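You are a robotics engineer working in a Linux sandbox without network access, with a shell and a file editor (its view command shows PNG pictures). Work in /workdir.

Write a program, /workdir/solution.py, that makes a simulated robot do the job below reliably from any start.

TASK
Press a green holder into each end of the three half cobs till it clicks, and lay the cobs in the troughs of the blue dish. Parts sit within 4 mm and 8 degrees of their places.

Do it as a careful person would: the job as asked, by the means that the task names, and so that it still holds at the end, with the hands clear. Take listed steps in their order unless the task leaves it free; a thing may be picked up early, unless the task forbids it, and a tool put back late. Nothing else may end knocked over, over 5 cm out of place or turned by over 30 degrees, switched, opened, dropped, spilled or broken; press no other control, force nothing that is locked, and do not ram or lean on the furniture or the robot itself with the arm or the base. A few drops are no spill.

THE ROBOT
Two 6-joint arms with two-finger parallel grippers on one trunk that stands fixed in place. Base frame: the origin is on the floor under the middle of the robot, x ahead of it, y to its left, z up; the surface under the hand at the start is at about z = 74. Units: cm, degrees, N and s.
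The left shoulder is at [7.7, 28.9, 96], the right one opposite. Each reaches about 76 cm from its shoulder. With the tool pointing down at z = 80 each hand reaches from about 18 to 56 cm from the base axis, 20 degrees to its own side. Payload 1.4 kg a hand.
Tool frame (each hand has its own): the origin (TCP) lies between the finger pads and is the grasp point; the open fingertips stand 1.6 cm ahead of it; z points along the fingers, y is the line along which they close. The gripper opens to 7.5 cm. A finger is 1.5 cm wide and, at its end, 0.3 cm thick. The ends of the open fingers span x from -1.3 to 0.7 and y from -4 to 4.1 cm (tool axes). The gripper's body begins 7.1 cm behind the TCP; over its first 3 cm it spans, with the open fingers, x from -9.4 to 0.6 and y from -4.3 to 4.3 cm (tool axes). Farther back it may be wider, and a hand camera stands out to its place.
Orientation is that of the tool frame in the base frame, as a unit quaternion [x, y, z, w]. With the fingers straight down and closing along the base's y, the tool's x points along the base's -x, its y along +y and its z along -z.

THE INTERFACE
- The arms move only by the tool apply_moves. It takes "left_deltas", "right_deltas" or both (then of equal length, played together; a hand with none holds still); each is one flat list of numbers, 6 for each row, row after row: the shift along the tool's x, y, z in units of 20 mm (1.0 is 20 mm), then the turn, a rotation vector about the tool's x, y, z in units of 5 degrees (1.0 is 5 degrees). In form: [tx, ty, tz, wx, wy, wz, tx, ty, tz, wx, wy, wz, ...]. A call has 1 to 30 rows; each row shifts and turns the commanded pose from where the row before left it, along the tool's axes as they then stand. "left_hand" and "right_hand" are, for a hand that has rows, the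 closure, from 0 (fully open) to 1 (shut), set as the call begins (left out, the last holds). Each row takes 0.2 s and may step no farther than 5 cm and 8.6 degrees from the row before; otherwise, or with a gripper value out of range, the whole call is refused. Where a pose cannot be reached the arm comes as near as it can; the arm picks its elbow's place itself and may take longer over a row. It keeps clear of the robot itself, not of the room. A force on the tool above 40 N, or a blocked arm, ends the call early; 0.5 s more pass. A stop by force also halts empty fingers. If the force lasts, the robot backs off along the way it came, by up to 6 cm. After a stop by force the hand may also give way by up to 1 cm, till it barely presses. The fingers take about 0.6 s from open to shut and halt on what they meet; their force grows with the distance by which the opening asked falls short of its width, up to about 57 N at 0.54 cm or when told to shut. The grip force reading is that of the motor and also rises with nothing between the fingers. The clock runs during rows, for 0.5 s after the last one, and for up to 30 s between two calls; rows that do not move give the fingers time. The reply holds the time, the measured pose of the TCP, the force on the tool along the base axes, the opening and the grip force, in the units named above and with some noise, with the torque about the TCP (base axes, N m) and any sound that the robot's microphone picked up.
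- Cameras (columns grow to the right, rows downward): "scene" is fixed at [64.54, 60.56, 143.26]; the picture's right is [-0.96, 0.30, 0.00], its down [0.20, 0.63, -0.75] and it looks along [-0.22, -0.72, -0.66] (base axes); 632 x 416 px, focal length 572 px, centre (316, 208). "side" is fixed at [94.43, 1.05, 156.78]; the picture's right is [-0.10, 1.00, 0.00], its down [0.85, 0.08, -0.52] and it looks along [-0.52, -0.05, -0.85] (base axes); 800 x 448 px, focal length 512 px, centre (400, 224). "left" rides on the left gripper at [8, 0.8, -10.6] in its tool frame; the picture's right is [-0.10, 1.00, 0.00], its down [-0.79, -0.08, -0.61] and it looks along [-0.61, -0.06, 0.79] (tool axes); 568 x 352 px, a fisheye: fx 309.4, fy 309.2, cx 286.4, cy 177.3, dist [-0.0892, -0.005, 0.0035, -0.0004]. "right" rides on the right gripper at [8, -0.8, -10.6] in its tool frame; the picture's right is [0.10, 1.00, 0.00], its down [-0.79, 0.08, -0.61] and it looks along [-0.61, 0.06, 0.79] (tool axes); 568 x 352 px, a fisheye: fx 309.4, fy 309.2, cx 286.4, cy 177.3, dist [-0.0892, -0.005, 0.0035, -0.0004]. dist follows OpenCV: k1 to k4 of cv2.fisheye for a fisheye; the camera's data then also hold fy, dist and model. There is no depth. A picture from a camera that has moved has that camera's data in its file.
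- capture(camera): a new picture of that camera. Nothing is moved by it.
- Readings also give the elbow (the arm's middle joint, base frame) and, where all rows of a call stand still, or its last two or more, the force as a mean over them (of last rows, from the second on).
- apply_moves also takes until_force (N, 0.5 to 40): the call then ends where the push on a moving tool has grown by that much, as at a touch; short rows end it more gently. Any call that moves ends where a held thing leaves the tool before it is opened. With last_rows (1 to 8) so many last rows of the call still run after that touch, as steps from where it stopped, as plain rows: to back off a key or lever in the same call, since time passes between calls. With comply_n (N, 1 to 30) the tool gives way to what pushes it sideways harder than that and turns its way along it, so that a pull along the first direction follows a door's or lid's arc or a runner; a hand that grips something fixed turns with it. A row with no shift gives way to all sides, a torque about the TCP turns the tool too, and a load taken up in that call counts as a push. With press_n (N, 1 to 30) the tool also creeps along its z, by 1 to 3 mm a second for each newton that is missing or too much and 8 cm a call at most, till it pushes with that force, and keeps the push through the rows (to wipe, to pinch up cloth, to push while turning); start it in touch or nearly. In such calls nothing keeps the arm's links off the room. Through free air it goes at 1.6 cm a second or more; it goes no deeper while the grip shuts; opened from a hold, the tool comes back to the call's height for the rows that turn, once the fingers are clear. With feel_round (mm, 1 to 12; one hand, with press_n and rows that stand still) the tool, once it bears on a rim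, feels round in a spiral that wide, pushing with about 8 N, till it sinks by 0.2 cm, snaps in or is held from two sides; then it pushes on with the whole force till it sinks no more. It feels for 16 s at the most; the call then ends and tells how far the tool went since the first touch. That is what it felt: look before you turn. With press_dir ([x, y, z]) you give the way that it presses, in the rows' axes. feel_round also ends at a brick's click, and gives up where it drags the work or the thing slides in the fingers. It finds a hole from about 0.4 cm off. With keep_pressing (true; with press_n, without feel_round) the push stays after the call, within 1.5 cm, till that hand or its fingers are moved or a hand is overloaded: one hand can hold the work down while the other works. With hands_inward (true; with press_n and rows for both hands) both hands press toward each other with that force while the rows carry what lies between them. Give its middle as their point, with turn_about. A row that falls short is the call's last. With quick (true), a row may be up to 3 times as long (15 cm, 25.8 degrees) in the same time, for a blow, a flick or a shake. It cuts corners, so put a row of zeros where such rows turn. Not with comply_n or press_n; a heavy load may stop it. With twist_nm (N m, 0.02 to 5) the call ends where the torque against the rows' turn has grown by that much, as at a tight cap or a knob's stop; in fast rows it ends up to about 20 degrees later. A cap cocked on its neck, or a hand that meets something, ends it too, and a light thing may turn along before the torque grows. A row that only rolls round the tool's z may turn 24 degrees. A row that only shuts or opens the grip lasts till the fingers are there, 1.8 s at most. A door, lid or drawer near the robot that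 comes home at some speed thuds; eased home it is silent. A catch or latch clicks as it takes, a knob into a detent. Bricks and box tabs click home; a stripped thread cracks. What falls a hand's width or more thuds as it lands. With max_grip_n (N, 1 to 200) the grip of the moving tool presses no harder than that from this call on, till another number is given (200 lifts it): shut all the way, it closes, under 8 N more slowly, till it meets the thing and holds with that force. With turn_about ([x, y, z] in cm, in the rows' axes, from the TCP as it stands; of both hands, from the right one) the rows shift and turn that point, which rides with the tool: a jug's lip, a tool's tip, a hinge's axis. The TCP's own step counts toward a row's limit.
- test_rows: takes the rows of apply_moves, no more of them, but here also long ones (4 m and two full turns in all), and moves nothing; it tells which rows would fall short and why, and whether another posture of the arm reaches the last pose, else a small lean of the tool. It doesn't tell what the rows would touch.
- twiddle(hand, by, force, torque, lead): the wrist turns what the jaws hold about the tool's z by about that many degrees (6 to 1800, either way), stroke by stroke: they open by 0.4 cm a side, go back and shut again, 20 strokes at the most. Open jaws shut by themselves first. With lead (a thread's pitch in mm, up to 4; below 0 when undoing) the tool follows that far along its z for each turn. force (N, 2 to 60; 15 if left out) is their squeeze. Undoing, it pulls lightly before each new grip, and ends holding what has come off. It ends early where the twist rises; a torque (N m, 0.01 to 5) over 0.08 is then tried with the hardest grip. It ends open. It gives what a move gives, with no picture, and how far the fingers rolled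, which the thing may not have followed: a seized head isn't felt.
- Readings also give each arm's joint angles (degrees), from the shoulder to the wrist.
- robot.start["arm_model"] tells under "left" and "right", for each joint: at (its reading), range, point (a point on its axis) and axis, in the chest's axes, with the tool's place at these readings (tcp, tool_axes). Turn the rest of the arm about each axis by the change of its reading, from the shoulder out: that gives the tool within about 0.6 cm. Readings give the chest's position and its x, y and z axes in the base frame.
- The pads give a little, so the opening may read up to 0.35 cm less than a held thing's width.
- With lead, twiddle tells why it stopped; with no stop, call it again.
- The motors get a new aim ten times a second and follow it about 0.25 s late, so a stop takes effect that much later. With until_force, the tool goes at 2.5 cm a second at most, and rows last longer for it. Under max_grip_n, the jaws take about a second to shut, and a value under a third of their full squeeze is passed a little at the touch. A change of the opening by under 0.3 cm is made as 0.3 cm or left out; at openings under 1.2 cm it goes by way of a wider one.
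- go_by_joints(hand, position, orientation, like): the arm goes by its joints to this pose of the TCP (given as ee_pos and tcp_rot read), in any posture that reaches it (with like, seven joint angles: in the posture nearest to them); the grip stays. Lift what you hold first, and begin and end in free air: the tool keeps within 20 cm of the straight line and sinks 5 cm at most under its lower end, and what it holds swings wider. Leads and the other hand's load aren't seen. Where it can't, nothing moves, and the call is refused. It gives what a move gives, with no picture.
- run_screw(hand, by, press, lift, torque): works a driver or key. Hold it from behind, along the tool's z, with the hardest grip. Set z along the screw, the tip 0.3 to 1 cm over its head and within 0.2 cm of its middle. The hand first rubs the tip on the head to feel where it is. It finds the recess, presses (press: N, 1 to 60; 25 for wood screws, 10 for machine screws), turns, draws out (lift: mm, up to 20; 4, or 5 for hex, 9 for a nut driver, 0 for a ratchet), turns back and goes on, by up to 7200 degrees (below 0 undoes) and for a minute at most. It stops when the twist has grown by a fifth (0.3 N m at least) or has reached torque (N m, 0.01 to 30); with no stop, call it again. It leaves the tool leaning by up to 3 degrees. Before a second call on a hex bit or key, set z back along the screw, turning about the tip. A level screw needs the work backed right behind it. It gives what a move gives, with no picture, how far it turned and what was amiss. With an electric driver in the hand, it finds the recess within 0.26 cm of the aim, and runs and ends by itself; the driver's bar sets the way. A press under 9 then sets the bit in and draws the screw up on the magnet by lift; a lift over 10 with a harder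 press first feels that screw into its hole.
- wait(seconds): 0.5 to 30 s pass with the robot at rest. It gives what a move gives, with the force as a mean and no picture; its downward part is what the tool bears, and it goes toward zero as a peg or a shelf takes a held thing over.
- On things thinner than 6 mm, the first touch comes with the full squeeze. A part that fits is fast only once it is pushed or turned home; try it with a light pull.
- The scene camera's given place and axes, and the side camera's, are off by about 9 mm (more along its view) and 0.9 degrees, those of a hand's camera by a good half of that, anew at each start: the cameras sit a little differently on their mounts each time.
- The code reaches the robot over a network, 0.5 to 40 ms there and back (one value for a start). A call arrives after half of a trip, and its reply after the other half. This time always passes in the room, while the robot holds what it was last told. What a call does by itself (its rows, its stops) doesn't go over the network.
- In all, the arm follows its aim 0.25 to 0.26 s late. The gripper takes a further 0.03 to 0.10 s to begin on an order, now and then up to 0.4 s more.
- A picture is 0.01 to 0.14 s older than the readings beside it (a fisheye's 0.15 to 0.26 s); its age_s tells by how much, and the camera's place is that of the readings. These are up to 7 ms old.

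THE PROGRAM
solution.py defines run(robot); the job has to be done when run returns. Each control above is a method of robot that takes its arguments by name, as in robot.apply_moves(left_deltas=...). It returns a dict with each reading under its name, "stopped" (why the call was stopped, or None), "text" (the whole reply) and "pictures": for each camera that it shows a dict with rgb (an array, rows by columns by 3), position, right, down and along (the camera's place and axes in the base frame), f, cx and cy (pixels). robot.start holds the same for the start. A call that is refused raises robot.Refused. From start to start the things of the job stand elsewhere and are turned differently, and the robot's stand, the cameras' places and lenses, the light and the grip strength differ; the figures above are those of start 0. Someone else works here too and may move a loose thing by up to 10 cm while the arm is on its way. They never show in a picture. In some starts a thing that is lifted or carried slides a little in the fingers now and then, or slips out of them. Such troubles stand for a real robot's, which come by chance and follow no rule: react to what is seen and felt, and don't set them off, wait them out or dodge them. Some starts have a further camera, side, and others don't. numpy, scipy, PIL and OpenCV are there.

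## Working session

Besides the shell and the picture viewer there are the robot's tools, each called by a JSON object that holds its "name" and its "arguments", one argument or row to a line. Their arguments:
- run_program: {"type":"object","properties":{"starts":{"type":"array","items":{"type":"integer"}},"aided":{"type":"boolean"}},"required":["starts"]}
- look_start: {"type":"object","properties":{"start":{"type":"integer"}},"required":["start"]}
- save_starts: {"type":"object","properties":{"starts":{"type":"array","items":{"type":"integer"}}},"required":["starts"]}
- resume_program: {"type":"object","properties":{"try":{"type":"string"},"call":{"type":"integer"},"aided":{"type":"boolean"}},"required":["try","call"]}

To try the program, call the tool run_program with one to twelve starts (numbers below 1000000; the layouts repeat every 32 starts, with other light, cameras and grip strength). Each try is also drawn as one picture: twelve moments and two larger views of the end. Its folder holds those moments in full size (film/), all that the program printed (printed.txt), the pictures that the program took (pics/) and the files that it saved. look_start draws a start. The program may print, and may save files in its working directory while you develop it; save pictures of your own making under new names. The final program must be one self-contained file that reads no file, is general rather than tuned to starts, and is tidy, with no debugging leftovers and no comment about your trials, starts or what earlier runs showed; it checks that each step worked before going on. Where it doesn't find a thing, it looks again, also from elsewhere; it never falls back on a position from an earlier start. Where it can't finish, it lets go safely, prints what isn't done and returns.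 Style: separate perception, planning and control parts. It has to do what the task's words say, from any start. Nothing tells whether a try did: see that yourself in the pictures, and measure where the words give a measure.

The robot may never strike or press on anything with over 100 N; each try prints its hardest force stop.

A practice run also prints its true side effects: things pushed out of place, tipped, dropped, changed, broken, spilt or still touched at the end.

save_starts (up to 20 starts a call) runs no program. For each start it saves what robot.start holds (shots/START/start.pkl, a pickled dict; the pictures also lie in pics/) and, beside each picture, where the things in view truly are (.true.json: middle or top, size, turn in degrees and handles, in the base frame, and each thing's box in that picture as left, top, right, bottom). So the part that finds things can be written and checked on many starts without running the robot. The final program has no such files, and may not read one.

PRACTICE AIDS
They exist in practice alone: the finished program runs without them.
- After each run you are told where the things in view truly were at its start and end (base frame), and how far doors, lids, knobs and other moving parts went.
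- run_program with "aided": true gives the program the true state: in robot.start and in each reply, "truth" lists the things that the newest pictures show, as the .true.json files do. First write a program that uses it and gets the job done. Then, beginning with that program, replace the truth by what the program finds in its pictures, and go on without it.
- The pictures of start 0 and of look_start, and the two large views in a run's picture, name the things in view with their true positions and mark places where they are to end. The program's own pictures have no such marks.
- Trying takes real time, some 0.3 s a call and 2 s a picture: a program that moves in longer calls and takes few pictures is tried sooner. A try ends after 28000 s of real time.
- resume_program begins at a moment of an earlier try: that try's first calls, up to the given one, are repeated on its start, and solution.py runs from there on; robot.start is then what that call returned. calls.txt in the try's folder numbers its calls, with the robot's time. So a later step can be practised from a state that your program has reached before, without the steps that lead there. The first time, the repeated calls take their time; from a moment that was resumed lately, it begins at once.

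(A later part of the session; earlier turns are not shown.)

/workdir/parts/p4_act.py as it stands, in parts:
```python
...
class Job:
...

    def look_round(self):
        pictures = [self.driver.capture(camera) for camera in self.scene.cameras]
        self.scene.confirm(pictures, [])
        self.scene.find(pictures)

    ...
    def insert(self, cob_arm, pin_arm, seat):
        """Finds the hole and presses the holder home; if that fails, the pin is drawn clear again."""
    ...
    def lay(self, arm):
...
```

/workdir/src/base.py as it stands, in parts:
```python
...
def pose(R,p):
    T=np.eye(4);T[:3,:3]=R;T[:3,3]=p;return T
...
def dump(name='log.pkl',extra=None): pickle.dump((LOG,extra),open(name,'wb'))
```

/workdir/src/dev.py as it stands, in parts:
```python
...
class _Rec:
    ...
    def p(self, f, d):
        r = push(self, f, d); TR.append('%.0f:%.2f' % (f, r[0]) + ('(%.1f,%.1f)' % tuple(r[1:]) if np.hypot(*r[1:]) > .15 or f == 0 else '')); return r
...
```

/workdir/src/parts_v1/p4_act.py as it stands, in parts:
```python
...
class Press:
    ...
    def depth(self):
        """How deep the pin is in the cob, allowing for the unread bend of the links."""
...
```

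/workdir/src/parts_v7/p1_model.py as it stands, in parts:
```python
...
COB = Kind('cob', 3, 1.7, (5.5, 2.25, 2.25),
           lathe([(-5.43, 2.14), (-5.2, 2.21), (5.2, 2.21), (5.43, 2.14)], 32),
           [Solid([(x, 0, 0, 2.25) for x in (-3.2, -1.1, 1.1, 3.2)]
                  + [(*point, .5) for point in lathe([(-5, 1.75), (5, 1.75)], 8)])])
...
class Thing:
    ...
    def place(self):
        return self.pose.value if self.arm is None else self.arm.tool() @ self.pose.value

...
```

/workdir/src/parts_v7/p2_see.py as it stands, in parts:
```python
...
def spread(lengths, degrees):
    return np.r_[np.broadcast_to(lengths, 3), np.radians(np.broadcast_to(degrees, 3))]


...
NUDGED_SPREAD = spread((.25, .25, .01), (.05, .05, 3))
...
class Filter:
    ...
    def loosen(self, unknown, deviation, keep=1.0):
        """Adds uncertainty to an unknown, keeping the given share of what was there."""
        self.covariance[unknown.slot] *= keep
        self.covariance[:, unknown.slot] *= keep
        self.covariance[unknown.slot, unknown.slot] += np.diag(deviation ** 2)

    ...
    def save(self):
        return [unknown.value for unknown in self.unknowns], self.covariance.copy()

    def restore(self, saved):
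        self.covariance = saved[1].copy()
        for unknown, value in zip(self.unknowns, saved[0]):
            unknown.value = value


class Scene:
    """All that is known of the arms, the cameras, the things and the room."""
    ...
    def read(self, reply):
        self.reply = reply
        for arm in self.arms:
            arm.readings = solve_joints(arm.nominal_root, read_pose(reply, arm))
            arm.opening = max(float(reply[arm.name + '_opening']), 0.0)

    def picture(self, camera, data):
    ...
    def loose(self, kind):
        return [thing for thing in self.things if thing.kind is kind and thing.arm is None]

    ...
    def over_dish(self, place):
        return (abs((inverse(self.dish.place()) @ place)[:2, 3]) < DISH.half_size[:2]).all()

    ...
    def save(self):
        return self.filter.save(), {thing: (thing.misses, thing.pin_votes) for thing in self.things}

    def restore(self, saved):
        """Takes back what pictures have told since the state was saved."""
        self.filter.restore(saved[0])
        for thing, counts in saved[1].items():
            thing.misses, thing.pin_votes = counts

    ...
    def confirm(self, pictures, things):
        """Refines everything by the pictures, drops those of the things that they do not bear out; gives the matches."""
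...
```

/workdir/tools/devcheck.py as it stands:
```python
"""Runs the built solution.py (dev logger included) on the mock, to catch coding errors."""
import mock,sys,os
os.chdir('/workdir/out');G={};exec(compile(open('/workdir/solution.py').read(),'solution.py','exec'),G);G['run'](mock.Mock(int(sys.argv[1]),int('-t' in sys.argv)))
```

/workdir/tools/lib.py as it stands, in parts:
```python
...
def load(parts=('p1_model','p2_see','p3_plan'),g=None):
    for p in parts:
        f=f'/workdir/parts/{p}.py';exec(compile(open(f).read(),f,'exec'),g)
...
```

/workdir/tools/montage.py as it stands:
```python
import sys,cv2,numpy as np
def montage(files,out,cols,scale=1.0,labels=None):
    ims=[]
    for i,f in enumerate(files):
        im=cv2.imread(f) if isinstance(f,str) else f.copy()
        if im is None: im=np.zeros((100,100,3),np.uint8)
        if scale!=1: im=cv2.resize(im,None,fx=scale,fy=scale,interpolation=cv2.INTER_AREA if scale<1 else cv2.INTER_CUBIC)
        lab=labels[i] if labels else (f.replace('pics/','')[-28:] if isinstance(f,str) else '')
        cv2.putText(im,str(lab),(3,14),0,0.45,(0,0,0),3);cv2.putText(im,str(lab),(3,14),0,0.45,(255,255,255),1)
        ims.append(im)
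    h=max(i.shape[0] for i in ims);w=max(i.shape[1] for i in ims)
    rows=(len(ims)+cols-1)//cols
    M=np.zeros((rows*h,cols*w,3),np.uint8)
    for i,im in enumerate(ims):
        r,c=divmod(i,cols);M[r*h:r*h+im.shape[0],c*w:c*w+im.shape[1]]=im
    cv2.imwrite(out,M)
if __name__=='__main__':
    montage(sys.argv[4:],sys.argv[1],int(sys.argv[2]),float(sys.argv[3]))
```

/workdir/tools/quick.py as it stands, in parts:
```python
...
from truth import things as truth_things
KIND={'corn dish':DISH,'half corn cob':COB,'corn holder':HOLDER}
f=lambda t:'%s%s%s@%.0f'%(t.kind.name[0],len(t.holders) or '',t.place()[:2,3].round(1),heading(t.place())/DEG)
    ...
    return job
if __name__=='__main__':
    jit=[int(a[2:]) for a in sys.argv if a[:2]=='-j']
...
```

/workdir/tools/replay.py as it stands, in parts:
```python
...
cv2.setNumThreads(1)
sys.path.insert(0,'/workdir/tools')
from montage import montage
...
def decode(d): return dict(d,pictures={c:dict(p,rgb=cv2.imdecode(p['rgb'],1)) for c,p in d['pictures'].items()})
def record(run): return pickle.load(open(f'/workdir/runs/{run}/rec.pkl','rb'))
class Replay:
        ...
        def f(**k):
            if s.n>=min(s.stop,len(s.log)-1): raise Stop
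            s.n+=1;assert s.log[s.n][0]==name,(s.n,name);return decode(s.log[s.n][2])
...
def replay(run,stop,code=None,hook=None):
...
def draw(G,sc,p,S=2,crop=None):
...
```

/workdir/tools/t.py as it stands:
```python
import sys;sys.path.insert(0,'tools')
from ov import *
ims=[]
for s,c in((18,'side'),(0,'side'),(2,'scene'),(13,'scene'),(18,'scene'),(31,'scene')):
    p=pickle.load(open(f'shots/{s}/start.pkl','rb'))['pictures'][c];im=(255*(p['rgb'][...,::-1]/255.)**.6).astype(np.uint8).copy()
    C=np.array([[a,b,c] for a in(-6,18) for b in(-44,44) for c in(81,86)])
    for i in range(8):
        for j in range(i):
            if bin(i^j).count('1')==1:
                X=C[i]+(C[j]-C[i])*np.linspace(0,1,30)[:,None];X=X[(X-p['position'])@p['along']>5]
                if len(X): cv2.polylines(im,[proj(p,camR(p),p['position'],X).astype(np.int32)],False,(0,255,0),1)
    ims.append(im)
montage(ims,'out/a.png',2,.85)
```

```bash
cd /workdir/tools && export OMP_NUM_THREADS=1 OPENBLAS_NUM_THREADS=1 && cat > /tmp/v92.py <<'E'
import sys; sys.path.insert(0,'/workdir/tools')
from replay import *
ims={}
def hook(job,r,G):
    ob=job.scene.observe;sc=job.scene
    def observe(p):
        ob(p)
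        if p.n>=575 and p.n==r.n:
            T=[t for t in p.truth or [] if t['name']=='corn dish']
            C=[t for t in p.truth or [] if t['name']=='half corn cob']
            e=[min((np.array(t['centre'])-c.place()[:3,3] for t in C),key=np.linalg.norm)[:2] for c in sc.things if c.kind.name=='cob'] if C else ''
            print(p.n,p.camera,'m%.2f'%sc.dish.match,T and np.array(T[0]['centre'])-sc.dish.place()[:3,3],*e)
            if p.n in(587,620,621,622): ims[p.n]=draw(G,sc,p,2)
    sc.observe=observe
replay('029_start92',670,None,hook)
for n in ims: cv2.imwrite(f'/tmp/o{n}.png',ims[n])
E
timeout 500 python3 /tmp/v92.py
```

```text
Trouble: something is in the way of the left hand
Trouble: something is in the way of the right hand
586 left m0.94 [ 0.96  0.15 -0.02] [0.87 0.02] [ 0.81 -0.04] [0.91 0.1 ]
586 left m0.94 [ 0.96  0.15 -0.02] [0.87 0.02] [ 0.82 -0.02] [0.91 0.1 ]
587 left m1.00 [ 0.83 -0.01 -0.03] [0.87 0.02] [ 0.85 -0.01] [0.91 0.1 ]
588 scene m0.96 [ 0.85  0.01 -0.03] [0.88 0.02] [0.87 0.11] [0.91 0.1 ]
589 side m0.98 [ 0.86  0.02 -0.03] [0.88 0.02] [0.86 0.12] [0.91 0.1 ]
599 left m0.94 [ 0.86  0.01 -0.04] [0.87 0.02] [0.89 0.09] [0.9 0.1]
602 right m0.46 [ 0.88  0.02 -0.03] [0.87 0.02] [0.89 0.08] [ 0.88 -0.04]
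617 right m0.05 [ 0.78  0.01 -0.03] [0.77 0.02] [ 0.78 -0.03] [0.77 0.09]
617 right m0.05 [ 0.78  0.01 -0.03] [0.77 0.02] [ 0.78 -0.03] [0.77 0.09]
619 right m0.64 [ 0.77  0.01 -0.03] [0.78 0.02] [ 0.78 -0.03] [ 0.82 -0.01]
619 right m0.60 [ 0.77  0.01 -0.03] [0.78 0.02] [ 0.78 -0.03] [ 0.77 -0.06]
620 right m0.71 [ 1.01  0.36 -0.03] [0.78 0.02] [ 0.77 -0.04] [ 0.76 -0.07]
621 scene m0.86 [ 0.96  0.32 -0.02] [0.77 0.02] [ 0.77 -0.05] [0.85 0.04]
622 side m0.95 [ 0.95  0.32 -0.02] [0.78 0.02] [ 0.77 -0.07] [0.85 0.08]
629 right m0.52 [ 0.97  0.33 -0.01] [0.78 0.03] [ 0.77 -0.07] [ 0.91 -0.04]
632 right m0.73 [ 0.97  0.31 -0.02] [0.78 0.02] [ 0.76 -0.04] [ 0.88 -0.05]
644 right mnan [ 1.07  0.31 -0.03] [0.78 0.02] [0.75 0.01] [ 0.86 -0.06]
646 right mnan [ 1.07  0.3  -0.03] [0.78 0.02] [ 0.75 -0.03] [ 0.86 -0.08]
646 right mnan [ 1.07  0.3  -0.03] [0.78 0.02] [ 0.74 -0.04] [ 0.86 -0.08]
647 right mnan [ 1.07  0.3  -0.03] [0.78 0.02] [ 0.75 -0.05] [ 0.85 -0.09]
648 scene m0.79 [ 1.02  0.27 -0.02] [0.78 0.03] [ 0.72 -0.05] [ 0.9  -0.07]
649 side m0.89 [ 1.04  0.24 -0.03] [0.79 0.03] [ 0.76 -0.03] [ 0.9  -0.06]
664 right m0.80 [ 1.05  0.21 -0.03] [0.79 0.03] [0.81 0.  ] [ 0.89 -0.07]
670 side m0.88 [ 1.01  0.17 -0.06] [0.79 0.03] [ 0.83 -0.02] [ 0.91 -0.05]
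Done.
```

```bash
cd /workdir/tools && python3 - <<'E'
import cv2,numpy as np
a=[cv2.imread(f'/tmp/o{n}.png') for n in (620,621)]
print([x.shape for x in a])
cv2.imwrite('/tmp/m.png',np.vstack([a[0],cv2.resize(a[1],(1136,748))[150:600]]))
E
```

```text
[(704, 1136, 3), (832, 1264, 3)]
```

View /tmp/m.png

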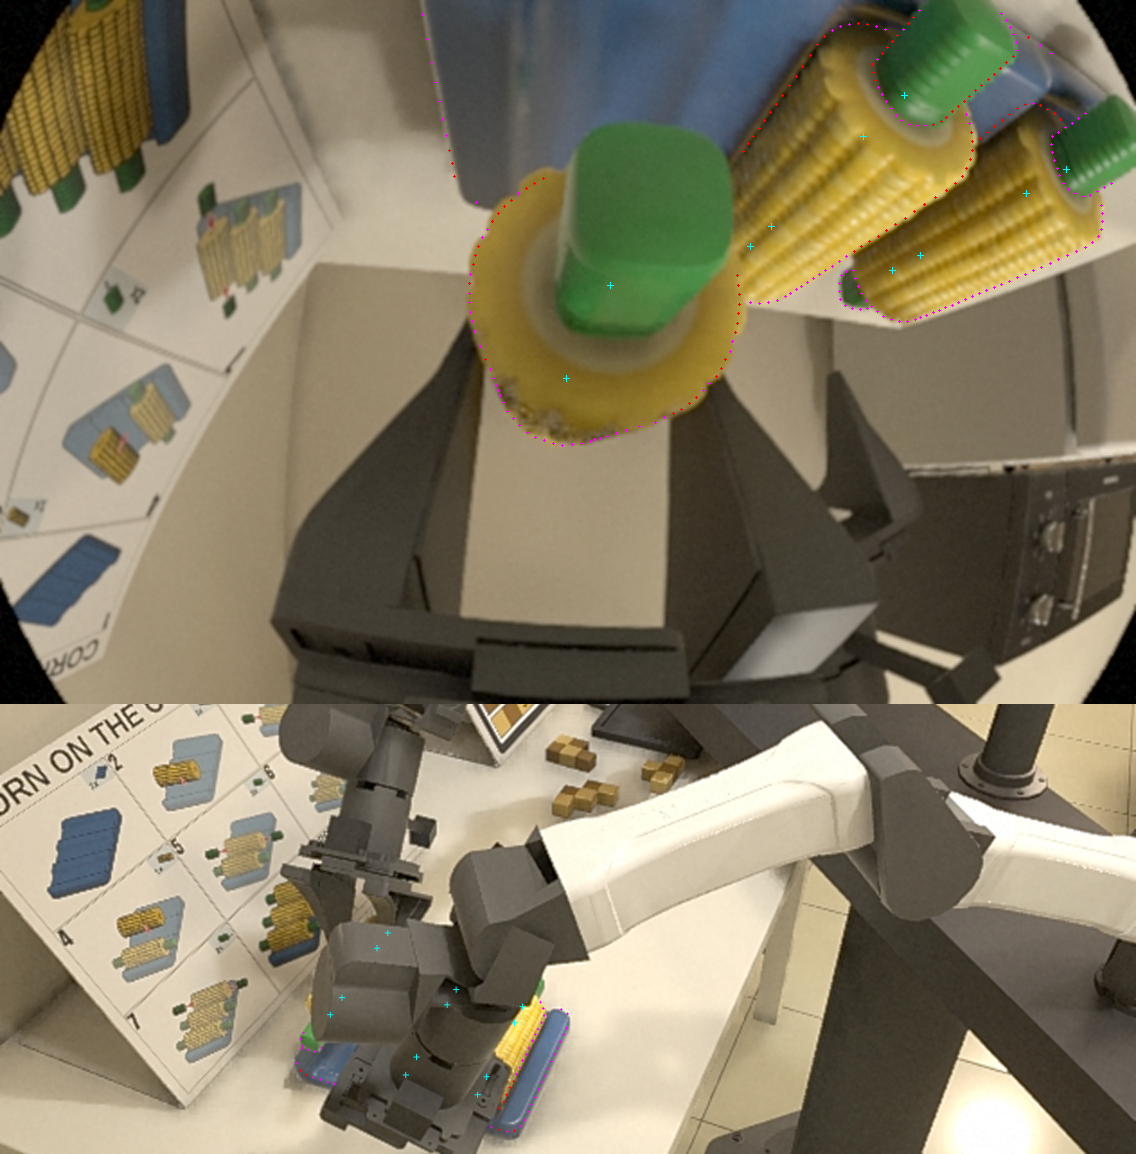

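```bash
cd /workdir && sed -n 560,720p parts/p2_see.py; cat tools/lib.py; ls runs | grep -c . ; du -sh runs; df -h /workdir | tail -1
```

```text
            pixels = picture.pixels(points)
            if (picture.within(pixels).all() and np.linalg.norm(pixels[-1] - pixels[0]) > 5
                    and not hidden(picture.pose[:3, 3], points, screen, .15).any()):
                contrast[end] = picture.thin_line(points)
        holder.pin_votes += sum(end * (value - .04) for end, value in contrast.items())
        if holder.pin_votes < 0:
            holder.pin_votes *= -1
            holder.pose.value = holder.pose.value @ rot(Z, np.pi)
            self.filter.loosen(holder.pose, spread((.15, .15, .01), (.05, .05, 3)), 0)

    # ---- finding things

    def colour_share(self, kind, pictures, points):
        """For each point, the share of the pictures that could show it which have the kind's colour there.

        Cobs may lie in the dish, so their colour speaks for the dish too.
        """
        coloured, views = np.zeros(len(points)), np.zeros(len(points))
        covering = [thing for thing in self.things if thing is not self.dish and (thing.arm or kind is not DISH)]
        for picture in pictures:
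            pixels = picture.pixels(points)
            seen = np.flatnonzero(picture.within(pixels))
            placed = self.placed(self.place_robot(picture)[1])
            screen = [body for thing in covering for body in thing.bodies(placed[thing][0])]
            screen += [body for bodies in picture.robot.values() for body in bodies]
            seen = seen[~hidden(picture.pose[:3, 3], points[seen], screen, .3)]
            views[seen] += 1
            coloured[seen] += picture.shows(kind, pixels[seen]) + .6 * (kind is DISH) * picture.shows(COB, pixels[seen])
        return coloured / (views + .2)

    def search(self, kind, pictures):
        """Poses on the table, best first, at which the pictures agree on something of the kind's colour and size."""
        cell = .5 if kind is DISH else .3
        middle, half = ((45, 0), 80) if kind is DISH else (self.dish.place()[:2, 3], 45)
        xs, ys = (np.arange(centre - half, centre + half, cell) for centre in middle)
        points = np.stack(np.broadcast_arrays(xs[:, None], ys, TABLE + kind.half_size[Z]), -1)
        share = np.zeros(points.shape[:2], np.float32)
        near = self.outside(points, self.patch) < ROAMING if self.all_seen else share == 0
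        share[near] = self.colour_share(kind, pictures, points[near])
        size, rim = np.array(kind.half_size[:2]), .3 * kind.half_size[Y] + .5
        steps = np.arange(1, (np.linalg.norm(size) + rim) / cell + 2) * cell
        steps = np.r_[-steps[::-1], 0, steps]
        turns = np.arange(0, 180, 6) * DEG
        scores = []
        for turn in turns:
            local = np.stack(np.meshgrid(steps, steps, indexing='ij'), -1) @ rot(Z, turn)[:2, :2]
            beyond = (abs(local) - size).max(-1)
            inside, around = beyond < -.2, (beyond > .3) & (beyond < rim + .3)
            scores.append(cv2.filter2D(share, -1, inside / inside.sum() - around / around.sum()))
        score, turn = np.max(scores, 0), turns[np.argmax(scores, 0)]
        poses = []
        for _ in range(kind.count + 3):
            best = np.unravel_index(score.argmax(), score.shape)
            if score[best] < .35:
                break
            poses.append(shift(*points[best]) @ rot(Z, turn[best]))
            local = transform(inverse(poses[-1]), points)[..., :2]
            score[(abs(local) < size + .8 * size.min()).all(-1)] = 0
        return poses

    def lacks(self, kind):
        return [thing for thing in self.missing if thing.kind is kind]

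    def take_up(self, kind, place, pictures):
        """Supposes that a missing thing, the one that was last nearest, lies at this place."""
        thing = min(self.lacks(kind), key=lambda thing: np.linalg.norm(thing.place()[:3, 3] - place[:3, 3]))
        if len(thing.holders) == 1:
            handle = transform(*thing.holders.values(), grid((-1, 0, 1), [0], [0]))
            place = max((place, place @ rot(Z, np.pi)),
                        key=lambda pose: self.colour_share(HOLDER, pictures, transform(pose, handle)).sum())
        elif place[:3, X] @ thing.place()[:3, X] < 0:
            place = place @ rot(Z, np.pi)
        self.put(thing, place)
        thing.pin_votes, thing.pin_looks = 0.0, 0
        self.missing.remove(thing)
        self.things.append(thing)
        return thing

    def support(self, place, pictures):
        """How well the pictures would bear out the missing dish at about this place."""
        saved, matches = self.save(), []
        self.take_up(DISH, place, pictures)
        for picture in pictures:
            self.observe(picture)
            matches.append(self.dish.match)
        self.lose(self.dish)
        self.restore(saved)
        return np.nansum(np.array(matches) - .4)

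    def find(self, pictures, kinds=(DISH, COB, HOLDER)):
        """Takes up those missing things whose colour and edges the pictures show."""
        for kind in kinds:
            places = self.search(kind, pictures) if self.lacks(kind) else []
            if kind is DISH and self.lacks(kind):
                places += [self.dish.place()] * self.all_seen
                places = sorted(places, key=lambda place: self.support(place, pictures))[-1:]
            while places and self.lacks(kind):
                supposed = [self.take_up(kind, places.pop(0), pictures) for _ in self.lacks(kind)[:len(places)]]
                values, covariance = self.filter.save()
                misses = {thing: thing.misses for thing in self.things}
                self.confirm(pictures, supposed)
                for thing, count in misses.items():
                    thing.misses = min(thing.misses, count)
                if set(supposed) & set(self.things):
                    values = self.filter.save()[0]
                self.filter.restore((values, covariance))

    def confirm(self, pictures, things):
        """Refines everything by the pictures, drops those of the things that they do not bear out; gives the matches."""
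        matches = []
        for picture in pictures:
            self.observe(picture)
            matches.append([thing.match for thing in things])
        for thing, values in zip(things, np.transpose(matches)):
            if (values > .55).sum() <= (values < .3).sum():
                self.lose(thing)
        for thing in things[::-1]:
            if thing in self.things and self.is_double(thing):
                self.lose(thing)
        return np.array(matches)

    def is_double(self, thing):
        """Whether a thing's middle lies inside another of its kind."""
        others = [(kind.solids[0], other.place() @ local) for other in self.things if other is not thing
                  for kind, local in other.parts() if kind is thing.kind]
        return clearance(np.r_[thing.place()[:3, 3], 0][None], others) < .4

    def refit(self, pictures):
        """Fits everything anew, from its present value; True if the things bear out what both hands' cameras show."""
        self.filter.covariance = self.prior[1].copy()
        matches = self.confirm(pictures, list(self.things))
        shares = [matches[[picture.camera == arm.name for picture in pictures]] for arm in self.arms]
        return all((share > .7).sum() > 3 * (share <= .7).sum() for share in shares)

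    def forget(self):
        for thing in list(self.things):
            self.lose(thing)
        self.filter.restore(self.prior)
        self.footprints, self.all_seen = self.footprints[:0], False

    # ---- the room

    @staticmethod
    def outside(points, region):
        """How far points lie outside a convex region of the floor plan; negative inside."""
        return (points[..., :2] @ region[:, :2].T + region[:, 2]).max(-1)

    def dish_ahead(self):
        """The dish's pose on the table, turned so that its y points away from the robot."""
        dish = self.dish.place()
        return shift(*dish[:2, 3], TABLE) @ rot(Z, heading(dish) + (0 if dish[:2, Y] @ dish[:2, 3] > 0 else np.pi))

    def around_dish(self):
        """Points of the table from whose views all of the parts can be seen."""
        return list(transform(self.dish_ahead(), np.array([(0, -4, 0), (-15, -12, 0), (-16, 3, 0), (0, -12, 0),
                                                           (16, 3, 0), (16, -12, 0), (0, 0, 0)], float)))

    def patch_points(self, step):
        low, high = self.footprints.min(0), self.footprints.max(0)
        points = grid(np.arange(low[X], high[X], step), np.arange(low[Y], high[Y], step))
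        return points[self.outside(points, self.patch) < -2]
import sys,pickle,time,json,glob,os
sys.path.insert(0,'/workdir/tools')
def load(parts=('p1_model','p2_see','p3_plan'),g=None):
    for p in parts:
        f=f'/workdir/parts/{p}.py';exec(compile(open(f).read(),f,'exec'),g)
load(g=globals())
np.set_printoptions(precision=2,suppress=True,linewidth=200)
from montage import montage
KIND={'corn dish':DISH,'half corn cob':COB,'corn holder':HOLDER}
def true_things(tr):
    out=[]
    for t in tr:
        if t['name'] in KIND:
            k=KIND[t['name']];T=shift(*t['centre'])@rot(Z,(t['yaw']+180*(k is HOLDER))*DEG)
            out.append((k,T@shift(-1.1) if k is HOLDER else T))
    return out
def compare(sc,tr):
    tt=true_things(tr);A=[];B=[]
    for t in sc.things:
        T=min((T for k,T in tt if k is t.kind),key=lambda T:np.linalg.norm((T-t.place())[:3,3]));A.append(t.place());B.append(T)
    A,B=np.array(A),np.array(B);a,b=A[:,:2,3],B[:,:2,3];ca,cb=a.mean(0),b.mean(0);za=(a-ca)@[1,1j];zb=(b-cb)@[1,1j];th=np.angle((zb*za.conj()).sum())
    e=abs(za*np.exp(1j*th)-zb);per=np.array([360 if t.kind is HOLDER else 180 for t in sc.things]);dy=((heading(B)-heading(A)-th)/DEG+per/2)%per-per/2
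    return cb-ca,th/DEG,e,dy
def draw(sc,p,rgb,S=2):
    im=cv2.resize(np.ascontiguousarray((255*(rgb[...,::-1]/255.)**.75).astype(np.uint8)),None,fx=S,fy=S,interpolation=cv2.INTER_CUBIC)
    _,tools=sc.place_robot(p)
    for thing,kind,place,slopes,screen in sc.marks(p,tools):
        c=p.contour(kind,place)
        if c is None: continue
        local,u,n,_=c;vis=p.within(u)&on_outline(kind,local)&~hidden(p.pose[:3,3],transform(place,local),screen,.12);off,ok=p.edges(kind,u,n,3)
        for a,v,o,k in zip(u,vis,off,ok):
            if v: cv2.circle(im,tuple(((a+.5)*S-.5).round().astype(int)),1,(255,0,255) if k and abs(o)<1.5 else (0,0,255),-1)
        if kind is HOLDER: cv2.drawMarker(im,tuple(((p.pixels(transform(place,np.array([[PIN_TIP,0,0]])))[0]+.5)*S-.5).clip(-9,9999).round().astype(int)),(255,255,0),0,7)
    return im
119
7.4G	runs
/dev/vda        252G  9.4G   72G  12% /
```

```bash
cd /workdir/tools && cat > tape.py <<'E'
"""tape.py RUN..: records the top-level calls on the Scene of a recorded try, for shadow.py."""
import os
os.environ['OMP_NUM_THREADS']=os.environ['OPENBLAS_NUM_THREADS']='1'
from replay import *
import glob
NAMES='read picture forget find lose turn_round join attach detach put unsettle observe observe_load confirm refit turn_wrist map_patch'.split()
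def tape(run):
    T=[]
    def hook(job,r,G):
        sc=job.scene;depth=[0]
        def enc(a):
            if isinstance(a,G['Thing']): return ('T',a.pose.slot.start//6)
            if isinstance(a,G['Arm']): return ('A',a.name)
            if isinstance(a,G['Kind']): return ('K',a.name.upper())
            if isinstance(a,G['Picture']): return ('P',a.n)
            if isinstance(a,(list,tuple)): return ('L',[enc(x) for x in a])
            if isinstance(a,dict): return ('D',0)
            return ('V',a)
        for n in NAMES:
            def w(f,n):
                def g(*a):
                    if not depth[0]: T.append((n,r.n,[enc(x) for x in a]))
                    depth[0]+=1
                    try: return f(*a)
                    finally: depth[0]-=1
                return g
            setattr(sc,n,w(getattr(sc,n),n))
        for n in('lay','review','leave','look_round'):
            def w(f,n):
                def g(*a):
                    T.append(('>'+n,r.n,[enc(x) for x in a[:1]]))
                    try: return f(*a)
                    finally: T.append(('<'+n,r.n,[]))
                return g
            setattr(job,n,w(getattr(job,n),n))
    with contextlib.redirect_stdout(io.StringIO()): replay(run,10**6,None,hook)
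    pickle.dump(T,open(f'/workdir/runs/{run}/tape.pkl','wb'));print(run,len(T),flush=True)
if __name__=='__main__':
    for run in sys.argv[1:]:
        try: tape(run)
        except Exception as e: print(run,repr(e))
E
cd /workdir/runs; ls -d 02[6-9]_* | timeout 3000 xargs -P2 -n1 python3 ../tools/tape.py > /tmp/tape.txt 2>&1 &
cd /workdir/tools; cat > shadow.py <<'E'
"""Plays a tape on the present perception code, with variants forked off at the first lay."""
import os
os.environ['OMP_NUM_THREADS']=os.environ['OPENBLAS_NUM_THREADS']='1'
import sys,pickle,copy,numpy as np,cv2
from replay import record,decode
from lib import load
load(('p1_model','p2_see','p3_plan'),globals())
class Shadow:
    def __init__(s,run):
        s.log=record(run);s.tape=pickle.load(open(f'/workdir/runs/{run}/tape.pkl','rb'));s.sc=Scene(decode(s.log[0][2]));s.P={};s.k=0
        s.T={t.pose.slot.start//6:t for t in s.sc.missing}
    def dec(s,a):
        k,v=a
        return s.T[v] if k=='T' else s.sc.arms[v=='right'] if k=='A' else globals()[v] if k=='K' else s.P[v] if k=='P' else [s.dec(x) for x in v] if k=='L' else v
    def step(s):
        name,n,args=s.tape[s.k];s.k+=1;a=[s.dec(x) for x in args]
        if name=='read': s.sc.read(s.log[n][2])
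        elif name=='picture':
            s.P[n]=s.sc.picture(a[0],decode(s.log[n][2])['pictures'][a[0]]);s.truth=s.log[n][2].get('truth',[]);s.last=n
            for m in [m for m in s.P if m<n-150]: del s.P[m]
        elif name[0] not in '<>': getattr(s.sc,name)(*a)
        return name,n,a
    def rel(s,cob):
        D=[t for t in s.truth if t['name']=='corn dish'];C=[t for t in s.truth if t['name']=='half corn cob']
        if not D or not C: return np.nan
        d=s.sc.dish.place();e=np.array(D[0]['centre'])-d[:3,3];c=min((np.array(t['centre'])-cob.place()[:3,3]-e for t in C),key=np.linalg.norm)
        return round(float(c@d[:3,0]),3) if np.linalg.norm(c)<1.5 else np.nan
E
sleep 560; cat /tmp/tape.txt
```

```text
026_start143 799
026_start111 930
026_start46 677
026_start175 813
026_start50 644
026_start54 628
026_start63 679
026_start55 632
027_start111 773
027_start64 630
027_start207 826
027_start65 732
027_start66 763
027_start67 702
027_start68 702
027_start69 920
027_start71 632
027_start70 718
028_start72 592
028_start73 774
028_start74 698
```

```bash
cd /workdir; cat /tmp/tape.txt | wc -l; pgrep -af tape.py | head; ls runs/02[6-9]_*/tape.pkl | wc -l; ls -d runs/02[6-9]_* | wc -l; ls tools/shadow.py
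```

```text
31
11610 timeout 3000 xargs -P2 -n1 python3 ../tools/tape.py
11612 xargs -P2 -n1 python3 ../tools/tape.py
31
42
tools/shadow.py
```

```bash
cd /workdir/tools; cat > nudge.py <<'E'
from shadow import *
import json
def variant(s,nudge,final):
    sc=s.sc;out=dict(hover=[],laid=[],final=[]);inlay=None;inrev=False
    sc.unsettle=lambda t:sc.filter.loosen(t.pose,spread((nudge,nudge,.01),(.05,.05,12*nudge)) if t is sc.dish else NUDGED_SPREAD)
    while s.k<len(s.tape):
        name,n,a=s.step()
        if name=='>lay': inlay=a[0].load;left=False
        if name=='>leave' and inlay and sc.over_dish(inlay.place()): out['hover'].append(s.rel(inlay));left=True
        if name=='<lay':
            if left and inlay.arm is None: out['laid'].append(s.rel(inlay))
            inlay=None
        if name=='>review': inrev=True
        if name=='>look_round' and inrev: saved=sc.save();pics=[]
        if name=='picture' and inrev and 'pics' in locals(): pics.append(s.P[n])
        if name=='<look_round' and inrev:
            out['final']=[s.rel(c) for c in sc.loose(COB)];sc.restore(saved)
            for t in [sc.dish]+sc.loose(COB): sc.filter.loosen(t.pose,NUDGED_SPREAD)
            sc.confirm(pics,[]);out['fresh']=[s.rel(c) for c in sc.loose(COB)];out['side']=len(sc.fixed);inrev=False;del pics
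    return out
run=sys.argv[1];s=Shadow(run)
while s.k<len(s.tape) and s.tape[s.k][0]!='>lay': s.step()
for nudge in(.25,.08,.03):
    if os.fork()==0:
        try: print(json.dumps(dict(run=run,nudge=nudge,**variant(s,nudge,0))),flush=True)
        except Exception as e: print('#',run,repr(e),flush=True)
        os._exit(0)
    os.wait()
E
while pgrep -f tape.py >/dev/null; do sleep 5; done; cd ../runs; time python3 ../tools/nudge.py 029_start92
```

```text
{"run": "029_start92", "nudge": 0.25, "hover": [0.017, -0.361, -0.023, -0.315, -0.119, 0.078, -0.243, -0.38], "laid": [-0.057, -0.253, 0.104, -0.268, 0.083, -0.317, -0.314], "final": [-0.247, -0.259, -0.232], "fresh": [-0.061, -0.136, -0.072], "side": 2}
{"run": "029_start92", "nudge": 0.08, "hover": [0.011, -0.363, -0.054, -0.144, -0.07, 0.038, -0.027, -0.303], "laid": [-0.061, -0.257, 0.082, -0.175, 0.061, -0.055, -0.25], "final": [-0.206, -0.231, -0.198], "fresh": [-0.061, -0.137, -0.071], "side": 2}
{"run": "029_start92", "nudge": 0.03, "hover": [-0.004, -0.36, -0.132, -0.13, -0.054, -0.016, 0.019, -0.247], "laid": [-0.074, -0.257, 0.03, -0.159, 0.009, -0.052, -0.206], "final": [-0.177, -0.203, -0.175], "fresh": [-0.058, -0.132, -0.067], "side": 2}
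real	0m56.425s
user	0m55.780s
sys	0m0.628s
```

```bash
cd /workdir/runs; (ls -d 02[6-9]_* | timeout 3000 xargs -P2 -n1 python3 ../tools/nudge.py > /tmp/nudge.txt 2>&1); cat > ../tools/nudgesum.py <<'E'
import json,sys,numpy as np
R=[json.loads(l) for l in open(sys.argv[1]) if l[0]=='{']
for v in sorted({r['nudge'] for r in R},key=str):
    for side in (1,2):
        print(v,'cams',side,end=': ')
        for k in('hover','laid','final','fresh'):
            x=np.array([e for r in R if r['nudge']==v and r.get('side')==side for e in r.get(k,[])],float);x=x[np.isfinite(x)]
            if len(x): print(k,'n%d rms %.3f p95 %.2f max %.2f'%(len(x),np.sqrt((x**2).mean()),np.percentile(abs(x),95),abs(x).max()),end=' | ')
        print()
E
python3 ../tools/nudgesum.py /tmp/nudge.txt; grep -v '^{' /tmp/nudge.txt | head
```

```text
Still running in the background as job /tmp/bash_jobs.1000/55c6bfb88105 (pid 11792).
```

```bash
cat /tmp/bash_jobs.1000/55c6bfb88105/stdout; cd /workdir; python3 - <<'E'
import json,numpy as np
R=[json.loads(l) for l in open('/tmp/nudge.txt') if l[0]=='{']
for r in R:
    if r['nudge']==.08 and max(np.abs(np.nan_to_num(r['hover']+r['laid']+r['final']+r.get('fresh',[]))),default=0)>.2: print(r['run'],r.get('side'),*[np.round(r.get(k,[]),2) for k in('hover','laid','final','fresh')])
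E
```

```text
0.03 cams 1: 
0.03 cams 2: hover n144 rms 0.129 p95 0.25 max 0.46 | laid n142 rms 0.121 p95 0.23 max 0.47 | final n122 rms 0.092 p95 0.18 max 0.33 | fresh n122 rms 0.072 p95 0.13 max 0.20 | 
0.08 cams 1: 
0.08 cams 2: hover n144 rms 0.116 p95 0.23 max 0.38 | laid n142 rms 0.112 p95 0.22 max 0.47 | final n122 rms 0.088 p95 0.19 max 0.31 | fresh n122 rms 0.072 p95 0.14 max 0.21 | 
0.25 cams 1: 
0.25 cams 2: hover n144 rms 0.116 p95 0.23 max 0.38 | laid n142 rms 0.114 p95 0.22 max 0.47 | final n122 rms 0.086 p95 0.17 max 0.26 | fresh n122 rms 0.072 p95 0.14 max 0.20 | 
026_start143 2 [-0.22 -0.13  0.19] [-0.22 -0.03  0.12] [ 0.11 -0.01 -0.13] [ 0.12 -0.02 -0.08]
027_start111 2 [-0.16 -0.01 -0.38] [-0.18 -0.12 -0.27] [-0.31 -0.19 -0.29] [-0.15 -0.03 -0.12]
027_start207 2 [-0.16 -0.21 -0.01] [-0.15 -0.35 -0.02] [-0.06 -0.03 -0.19] [-0.07 -0.04 -0.13]
027_start68 2 [-0.3  -0.05  0.06] [-0.35 -0.05  0.03] [-0.04  0.02  0.02] [-0.08 -0.04 -0.04]
027_start69 2 [-0.1  -0.19  0.02 -0.14 -0.09 -0.23 -0.28 -0.24] [ 0.13 -0.03 -0.    0.16  0.18  0.14  0.08 -0.16] [-0.17 -0.06  0.  ] [-0.12 -0.07  0.02]
028_start74 2 [ 0.23 -0.01  0.01] [0.47 0.1  0.05] [0.01 0.04 0.11] [-0.04 -0.03  0.06]
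028_start76 2 [-0.11 -0.06  0.06  0.18] [-0.07  0.13  0.23] [-0.03  0.09  0.18] [-0.03  0.08  0.15]
029_start87 2 [-0.21 -0.06 -0.06  0.06  0.09] [-0.13 -0.08 -0.13 -0.04 -0.01] [-0.02  0.03 -0.03] [-0.01  0.03 -0.01]
029_start89 2 [-0.11  0.04 -0.14 -0.11] [ 0.04 -0.14 -0.08 -0.21] [-0.19  0.04 -0.03] [-0.21  0.01 -0.1 ]
029_start91 2 [ 0.08  0.12 -0.   -0.05] [-0.21 -0.11 -0.11 -0.03] [-0.03 -0.07 -0.1 ] [-0.04 -0.08 -0.09]
029_start92 2 [ 0.01 -0.36 -0.05 -0.14 -0.07  0.04 -0.03 -0.3 ] [-0.06 -0.26  0.08 -0.18  0.06 -0.06 -0.25] [-0.21 -0.23 -0.2 ] [-0.06 -0.14 -0.07]
```

```bash
cd /workdir; python3 - <<'E'
import pickle,glob,os
print({os.path.basename(d):sorted(pickle.load(open(d+'/start.pkl','rb'))['pictures']) for d in glob.glob('shots/*') if not glob.glob(d+'/pics/*side*')}, len(glob.glob('shots/*')))
print([d for d in sorted(glob.glob('runs/*')) if os.path.isdir(d+'/pics') and not glob.glob(d+'/pics/*side*')][:20], len(glob.glob('runs/*')))
E
grep -n -i "side" tools/devcheck.py tools/mock.py src/*.py 2>/dev/null | grep -i "'side'\|noside\|no_side" | head; ls tools
```

```text
{} 40
[] 119
ana1.py
ana2.py
ana3.py
ana4.py
ana5.py
build.sh
calib.py
calstats.py
cmdoff.py
devcheck.py
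drops.py
ed.py
edge.py
ends.py
farmap.py
fing.py
lays.py
laysteps.py
lib.py
mock.py
mock0.py
montage.py
nudge.py
nudgesum.py
ov.py
quick.py
reach.py
rect.py
replay.py
shadow.py
slides.py
survey_extract.py
t.py
t_survey.py
tape.py
track.py
truth.py
```

```bash
cd /workdir; grep -n "side" tools/mock.py tools/devcheck.py tools/t_survey.py tools/t.py | head -20; for d in runs/*/; do f=$d/solution.py; [ -f $f ] && grep -l "!= 'side'\|pop('side'" $f; done | head
```

```text
tools/mock.py:18:        for name,side in(('left',1),('right',-1)):
tools/mock.py:20:            a=s.arms[name]=Arm(name,U(shift(6,30*side,96)@from_step(r.normal(size=6)*ROOT_SPREAD*.6)),U(r.normal(size=6)*ZERO_SPREAD*.8),U(np.zeros(6)))
tools/mock.py:175:    for name in('take','press','lay','rake','set_aside','hunt','relay'):
tools/t.py:4:for s,c in((18,'side'),(0,'side'),(2,'scene'),(13,'scene'),(18,'scene'),(31,'scene')):
```

```bash
cd /workdir; sed -n 1,60p tools/mock.py | cut -c1-230; cat tools/devcheck.py; cat tools/t_survey.py | cut -c1-220 | head -30
```

```text
"""Rough stand-in for the simulator: finds coding errors and planning dead ends."""
import os
os.environ['OMP_NUM_THREADS']=os.environ['OPENBLAS_NUM_THREADS']='1'
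from lib import *
load(('p4_act',),globals());import lib;[globals().pop(k,0) for k in()]
load(('p1_model','p2_see','p3_plan','p4_act'),globals());cv2.setNumThreads(1)
from truth import things as truth_things
KIND={'corn dish':DISH,'half corn cob':COB,'corn holder':HOLDER}
class Refused(Exception): pass
def dense(P,n=4):
    h=ConvexHull(P+np.random.default_rng(0).normal(size=P.shape)*1e-6);e={tuple(sorted((s[i],s[(i+1)%3]))) for s in h.simplices for i in range(3)};e=np.array([x for x in e if np.linalg.norm(P[x[0]]-P[x[1]])>3] or [(0,0)])
    return np.r_[P,np.concatenate([P[e[:,0]]*t+P[e[:,1]]*(1-t) for t in np.arange(1,n)/n])]
DENSE={k:dense(k.outline) for k in(DISH,COB,HOLDER)};SPH=FACES[:26]
class Mock:
    Refused=Refused
    def __init__(s,n,trouble=0):
        r=s.r=np.random.default_rng(n);s.trouble=trouble;st=pickle.load(open(f'/workdir/shots/{n%32}/start.pkl','rb'));tr=truth_things(n%32);s.st=st;s.arms={};s.aim={};s.fr={};s.mount={};s.cam={}
        for name,side in(('left',1),('right',-1)):
            U=lambda v:Unknown(v,0)
            a=s.arms[name]=Arm(name,U(shift(6,30*side,96)@from_step(r.normal(size=6)*ROOT_SPREAD*.6)),U(r.normal(size=6)*ZERO_SPREAD*.8),U(np.zeros(6)))
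            a.readings=s.aim[name]=solve_joints(a.nominal_root,read_pose(st,a));s.fr[name]=np.zeros(6);a.bend=np.zeros(6)
            s.mount[name]=inverse(read_pose(st,a))@camera_pose(st['pictures'][name]);s.cam[name]=s.mount[name]@from_step(r.normal(size=6)*MOUNT_SPREAD*.7)
        for c in st['pictures']:
            if c not in s.cam: s.cam[c]=camera_pose(st['pictures'][c])@from_step(r.normal(size=6)*STAND_SPREAD*.7)
        s.things=[]
        for t in tr:
            if t['name'] in KIND:
                k=KIND[t['name']];T=shift(*t['centre'][:2],TABLE+k.half_size[2])@rot(Z,(t['yaw']+180*(k is HOLDER))*DEG);s.things.append(Thing(k,Unknown(T@shift(-1.1) if k is HOLDER else T,0)))
        assert len(s.things)==10,len(s.things)
        s.dish=[t for t in s.things if t.kind is DISH][0];D=s.dish.place()[:2,3]
        L=[t for t in tr if t['name']=='leaflet' and np.linalg.norm(t['centre'][:2]-D)<35]
        s.leaf=shift(*L[0]['centre'][:2],74)@rot(Z,L[0]['yaw']*DEG)@shift(y=-9.65) if L else shift(z=-1.05)@s.dish.place()@shift(y=13.5)
        s.leaf=s.leaf@rot(X,-30*DEG);s.ink=np.c_[r.uniform(-19,19,150),np.zeros(150),r.uniform(2,28,150)]
        s.calls=s.pics=s.t=0;s.gap={};s.snap=r.uniform(12,24);s.depth=0;s.notes=[];s.start=s.reply();s.start['pictures']={c:s.render(c) for c in st['pictures']}
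    def tool(s,a): return a.tool(a.joints()-a.bend)
    def place(s,t): return t.pose.value if t.arm is None else s.tool(t.arm)@t.pose.value
    def reply(s,text='',stopped=None):
        d=dict(stopped=stopped,text=text,time=s.t)
        for n,a in s.arms.items():
            T=link_frames(a.nominal_root,a.readings)[-1];d[n+'_ee_pos']=T[:3,3];d[n+'_tcp_rot']=Rotation.from_matrix(T[:3,:3]).as_quat();d[n+'_opening']=a.opening
        return d
    def render(s,c):
        data=dict(s.st['pictures'][c]);h,w=data['rgb'].shape[:2];data['rgb']=np.full((8,8,3),100);p=Picture(c,data)
        if c in s.arms:
            a=s.arms[c];p.pose=s.tool(a)@s.cam[c];N=link_frames(a.nominal_root,a.readings)[-1]@s.mount[c]
            data.update(position=N[:3,3],right=N[:3,0],down=N[:3,1],along=N[:3,2])
        else: p.pose=s.cam[c]
        im=np.full((h*2,w*2,3),(170,165,160),np.uint8);items=[(300,transform(s.leaf,x+grid((-1,1),[0],(-.6,.6))),(60,60,60)) for x in s.ink]
        for t in s.things:
            for k,l in t.parts():
                T=s.place(t)@l;d=np.linalg.norm(T[:3,3]-p.pose[:3,3])
                items.append((250 if k is DISH else d,transform(T,DENSE[k]*(1-(k is HOLDER)*.63*d/p.focal[0]/np.array([1.75,.87,.87]))),{DISH:(40,70,130),COB:(200,160,40),HOLDER:(25,90,35)}[k]))
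                if k is COB:
                    for e in(-1,1):
                        M=T@mouth(e)
                        if (M[:3,3]-p.pose[:3,3])@M[:3,0]>0: items+=[(d-.001,transform(M,lathe([(0,1.35)],16)),(190,175,130)),(d-.002,transform(M,lathe([(0,.2)],12)),(30,25,10))]
                if k is HOLDER and not l[:3,3].any(): items.append((np.linalg.norm(T[:3,:3]@[3,0,0]+T[:3,3]-p.pose[:3,3])+.1,transform(T,lathe([(1.75,.12),(4,.12)],6)),(90,90,90)))
        for n,a in s.arms.items():
            B=a.bodies(a.joints()-a.bend)
            if n==c:
"""Runs the built solution.py (dev logger included) on the mock, to catch coding errors."""
import mock,sys,os
os.chdir('/workdir/out');G={};exec(compile(open('/workdir/solution.py').read(),'solution.py','exec'),G);G['run'](mock.Mock(int(sys.argv[1]),int('-t' in sys.argv)))
from lib import *
for run in('011_start7','011_start21','011_start14'):
    caps,tr=pickle.load(open(f'/workdir/runs/{run}/caps.pkl','rb'));st=pickle.load(open(f'/workdir/shots/{run[9:]}/start.pkl','rb'))
    t0=time.time();sc=Scene(st);pics=[]
    use=caps[:2]+(caps[2:9]+caps[26:33] if len(caps)==50 else caps[2:10])
    for c in use:
        sc.read(c[1] or caps[2][1])
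        if c[1] is None: sc.arms[0].readings=solve_joints(sc.arms[0].nominal_root,shift(34,34,100)@rot(Z,10*DEG)@rot(Y,np.pi))
        p=sc.picture(c[0],c[2]['pictures'][c[0]]);p.rgb=c[2]['pictures'][c[0]]['rgb'];pics.append(p)
    sc.find(DISH,pics[:2]);print(run,'dish',sc.dish.place()[:3,3],time.time()-t0)
    m=[]
    for p in pics: sc.observe(p);m.append(sc.dish.match)
    print(np.array(m),time.time()-t0)
    sc.find(COB,pics);sc.find(HOLDER,pics);print(len(sc.things),*compare(sc,tr),time.time()-t0)
    sc.start_over();sc.confirm(pics);print(len(sc.things),*compare(sc,tr),time.time()-t0);print('votes',np.array([t.pin_votes for t in sc.things]))
    sc.map_patch();sc.find_leaflet(pics);L=([t for t in tr if t['name']=='leaflet']+[dict(centre=[70,38],yaw=-90)])[0];F=shift(*L['centre'][:2],74)@rot(Z,L['yaw']*DEG)@shift(y=-9.65)
    print('leaflet',[to_step(inverse(F)@f[1]@rot(X,LEAFLET_LEAN))[[1,5]]/[1,DEG] for f in sc.fixtures],time.time()-t0)
    for a in sc.arms: print(a.name,to_step(inverse(a.nominal_root)@a.root.value)/[1,1,1,DEG,DEG,DEG],a.zero.value/DEG,to_step(inverse(sc.nominal_mounts[a.name])@sc.cameras[a.name].value)/[1,1,1,DEG,DEG,DEG])
    if run=='011_start7': montage([draw(sc,p,p.rgb) for p in (pics[8],pics[-1])],'/workdir/out/a.png',1)
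```

{"name": "save_starts", "arguments": {
  "starts": [1000,2001,3002,4003,5004,6005,7006,8007,9008,10009,20010,30011,40012,50013,60014,70015,123456,234567,777777,999999]
}}

```text
shots/1000: start.pkl, pics/000_scene.true.json, pics/000_right.true.json, pics/000_left.true.json, pics/000_side.true.json
shots/2001: start.pkl, pics/000_scene.true.json, pics/000_right.true.json, pics/000_left.true.json, pics/000_side.true.json
shots/3002: start.pkl, pics/000_scene.true.json, pics/000_right.true.json, pics/000_left.true.json, pics/000_side.true.json
shots/4003: start.pkl, pics/000_scene.true.json, pics/000_right.true.json, pics/000_left.true.json, pics/000_side.true.json
shots/5004: start.pkl, pics/000_scene.true.json, pics/000_right.true.json, pics/000_left.true.json, pics/000_side.true.json
shots/6005: start.pkl, pics/000_scene.true.json, pics/000_right.true.json, pics/000_left.true.json, pics/000_side.true.json
shots/7006: start.pkl, pics/000_scene.true.json, pics/000_right.true.json, pics/000_left.true.json, pics/000_side.true.json
shots/8007: start.pkl, pics/000_scene.true.json, pics/000_right.true.json, pics/000_left.true.json, pics/000_side.true.json
shots/9008: start.pkl, pics/000_scene.true.json, pics/000_right.true.json, pics/000_left.true.json, pics/000_side.true.json
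shots/10009: start.pkl, pics/000_scene.true.json, pics/000_right.true.json, pics/000_left.true.json, pics/000_side.true.json
shots/20010: start.pkl, pics/000_scene.true.json, pics/000_right.true.json, pics/000_left.true.json, pics/000_side.true.json
shots/30011: start.pkl, pics/000_scene.true.json, pics/000_right.true.json, pics/000_left.true.json, pics/000_side.true.json
shots/40012: start.pkl, pics/000_scene.true.json, pics/000_right.true.json, pics/000_left.true.json, pics/000_side.true.json
shots/50013: start.pkl, pics/000_scene.true.json, pics/000_right.true.json, pics/000_left.true.json, pics/000_side.true.json
shots/60014: start.pkl, pics/000_scene.true.json, pics/000_right.true.json, pics/000_left.true.json, pics/000_side.true.json
shots/70015: start.pkl, pics/000_scene.true.json, pics/000_right.true.json, pics/000_left.true.json, pics/000_side.true.json
shots/123456: start.pkl, pics/000_scene.true.json, pics/000_right.true.json, pics/000_left.true.json, pics/000_side.true.json
shots/234567: start.pkl, pics/000_scene.true.json, pics/000_right.true.json, pics/000_left.true.json, pics/000_side.true.json
shots/777777: start.pkl, pics/000_scene.true.json, pics/000_right.true.json, pics/000_left.true.json, pics/000_side.true.json
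shots/999999: start.pkl, pics/000_scene.true.json, pics/000_right.true.json, pics/000_left.true.json, pics/000_side.true.json
```

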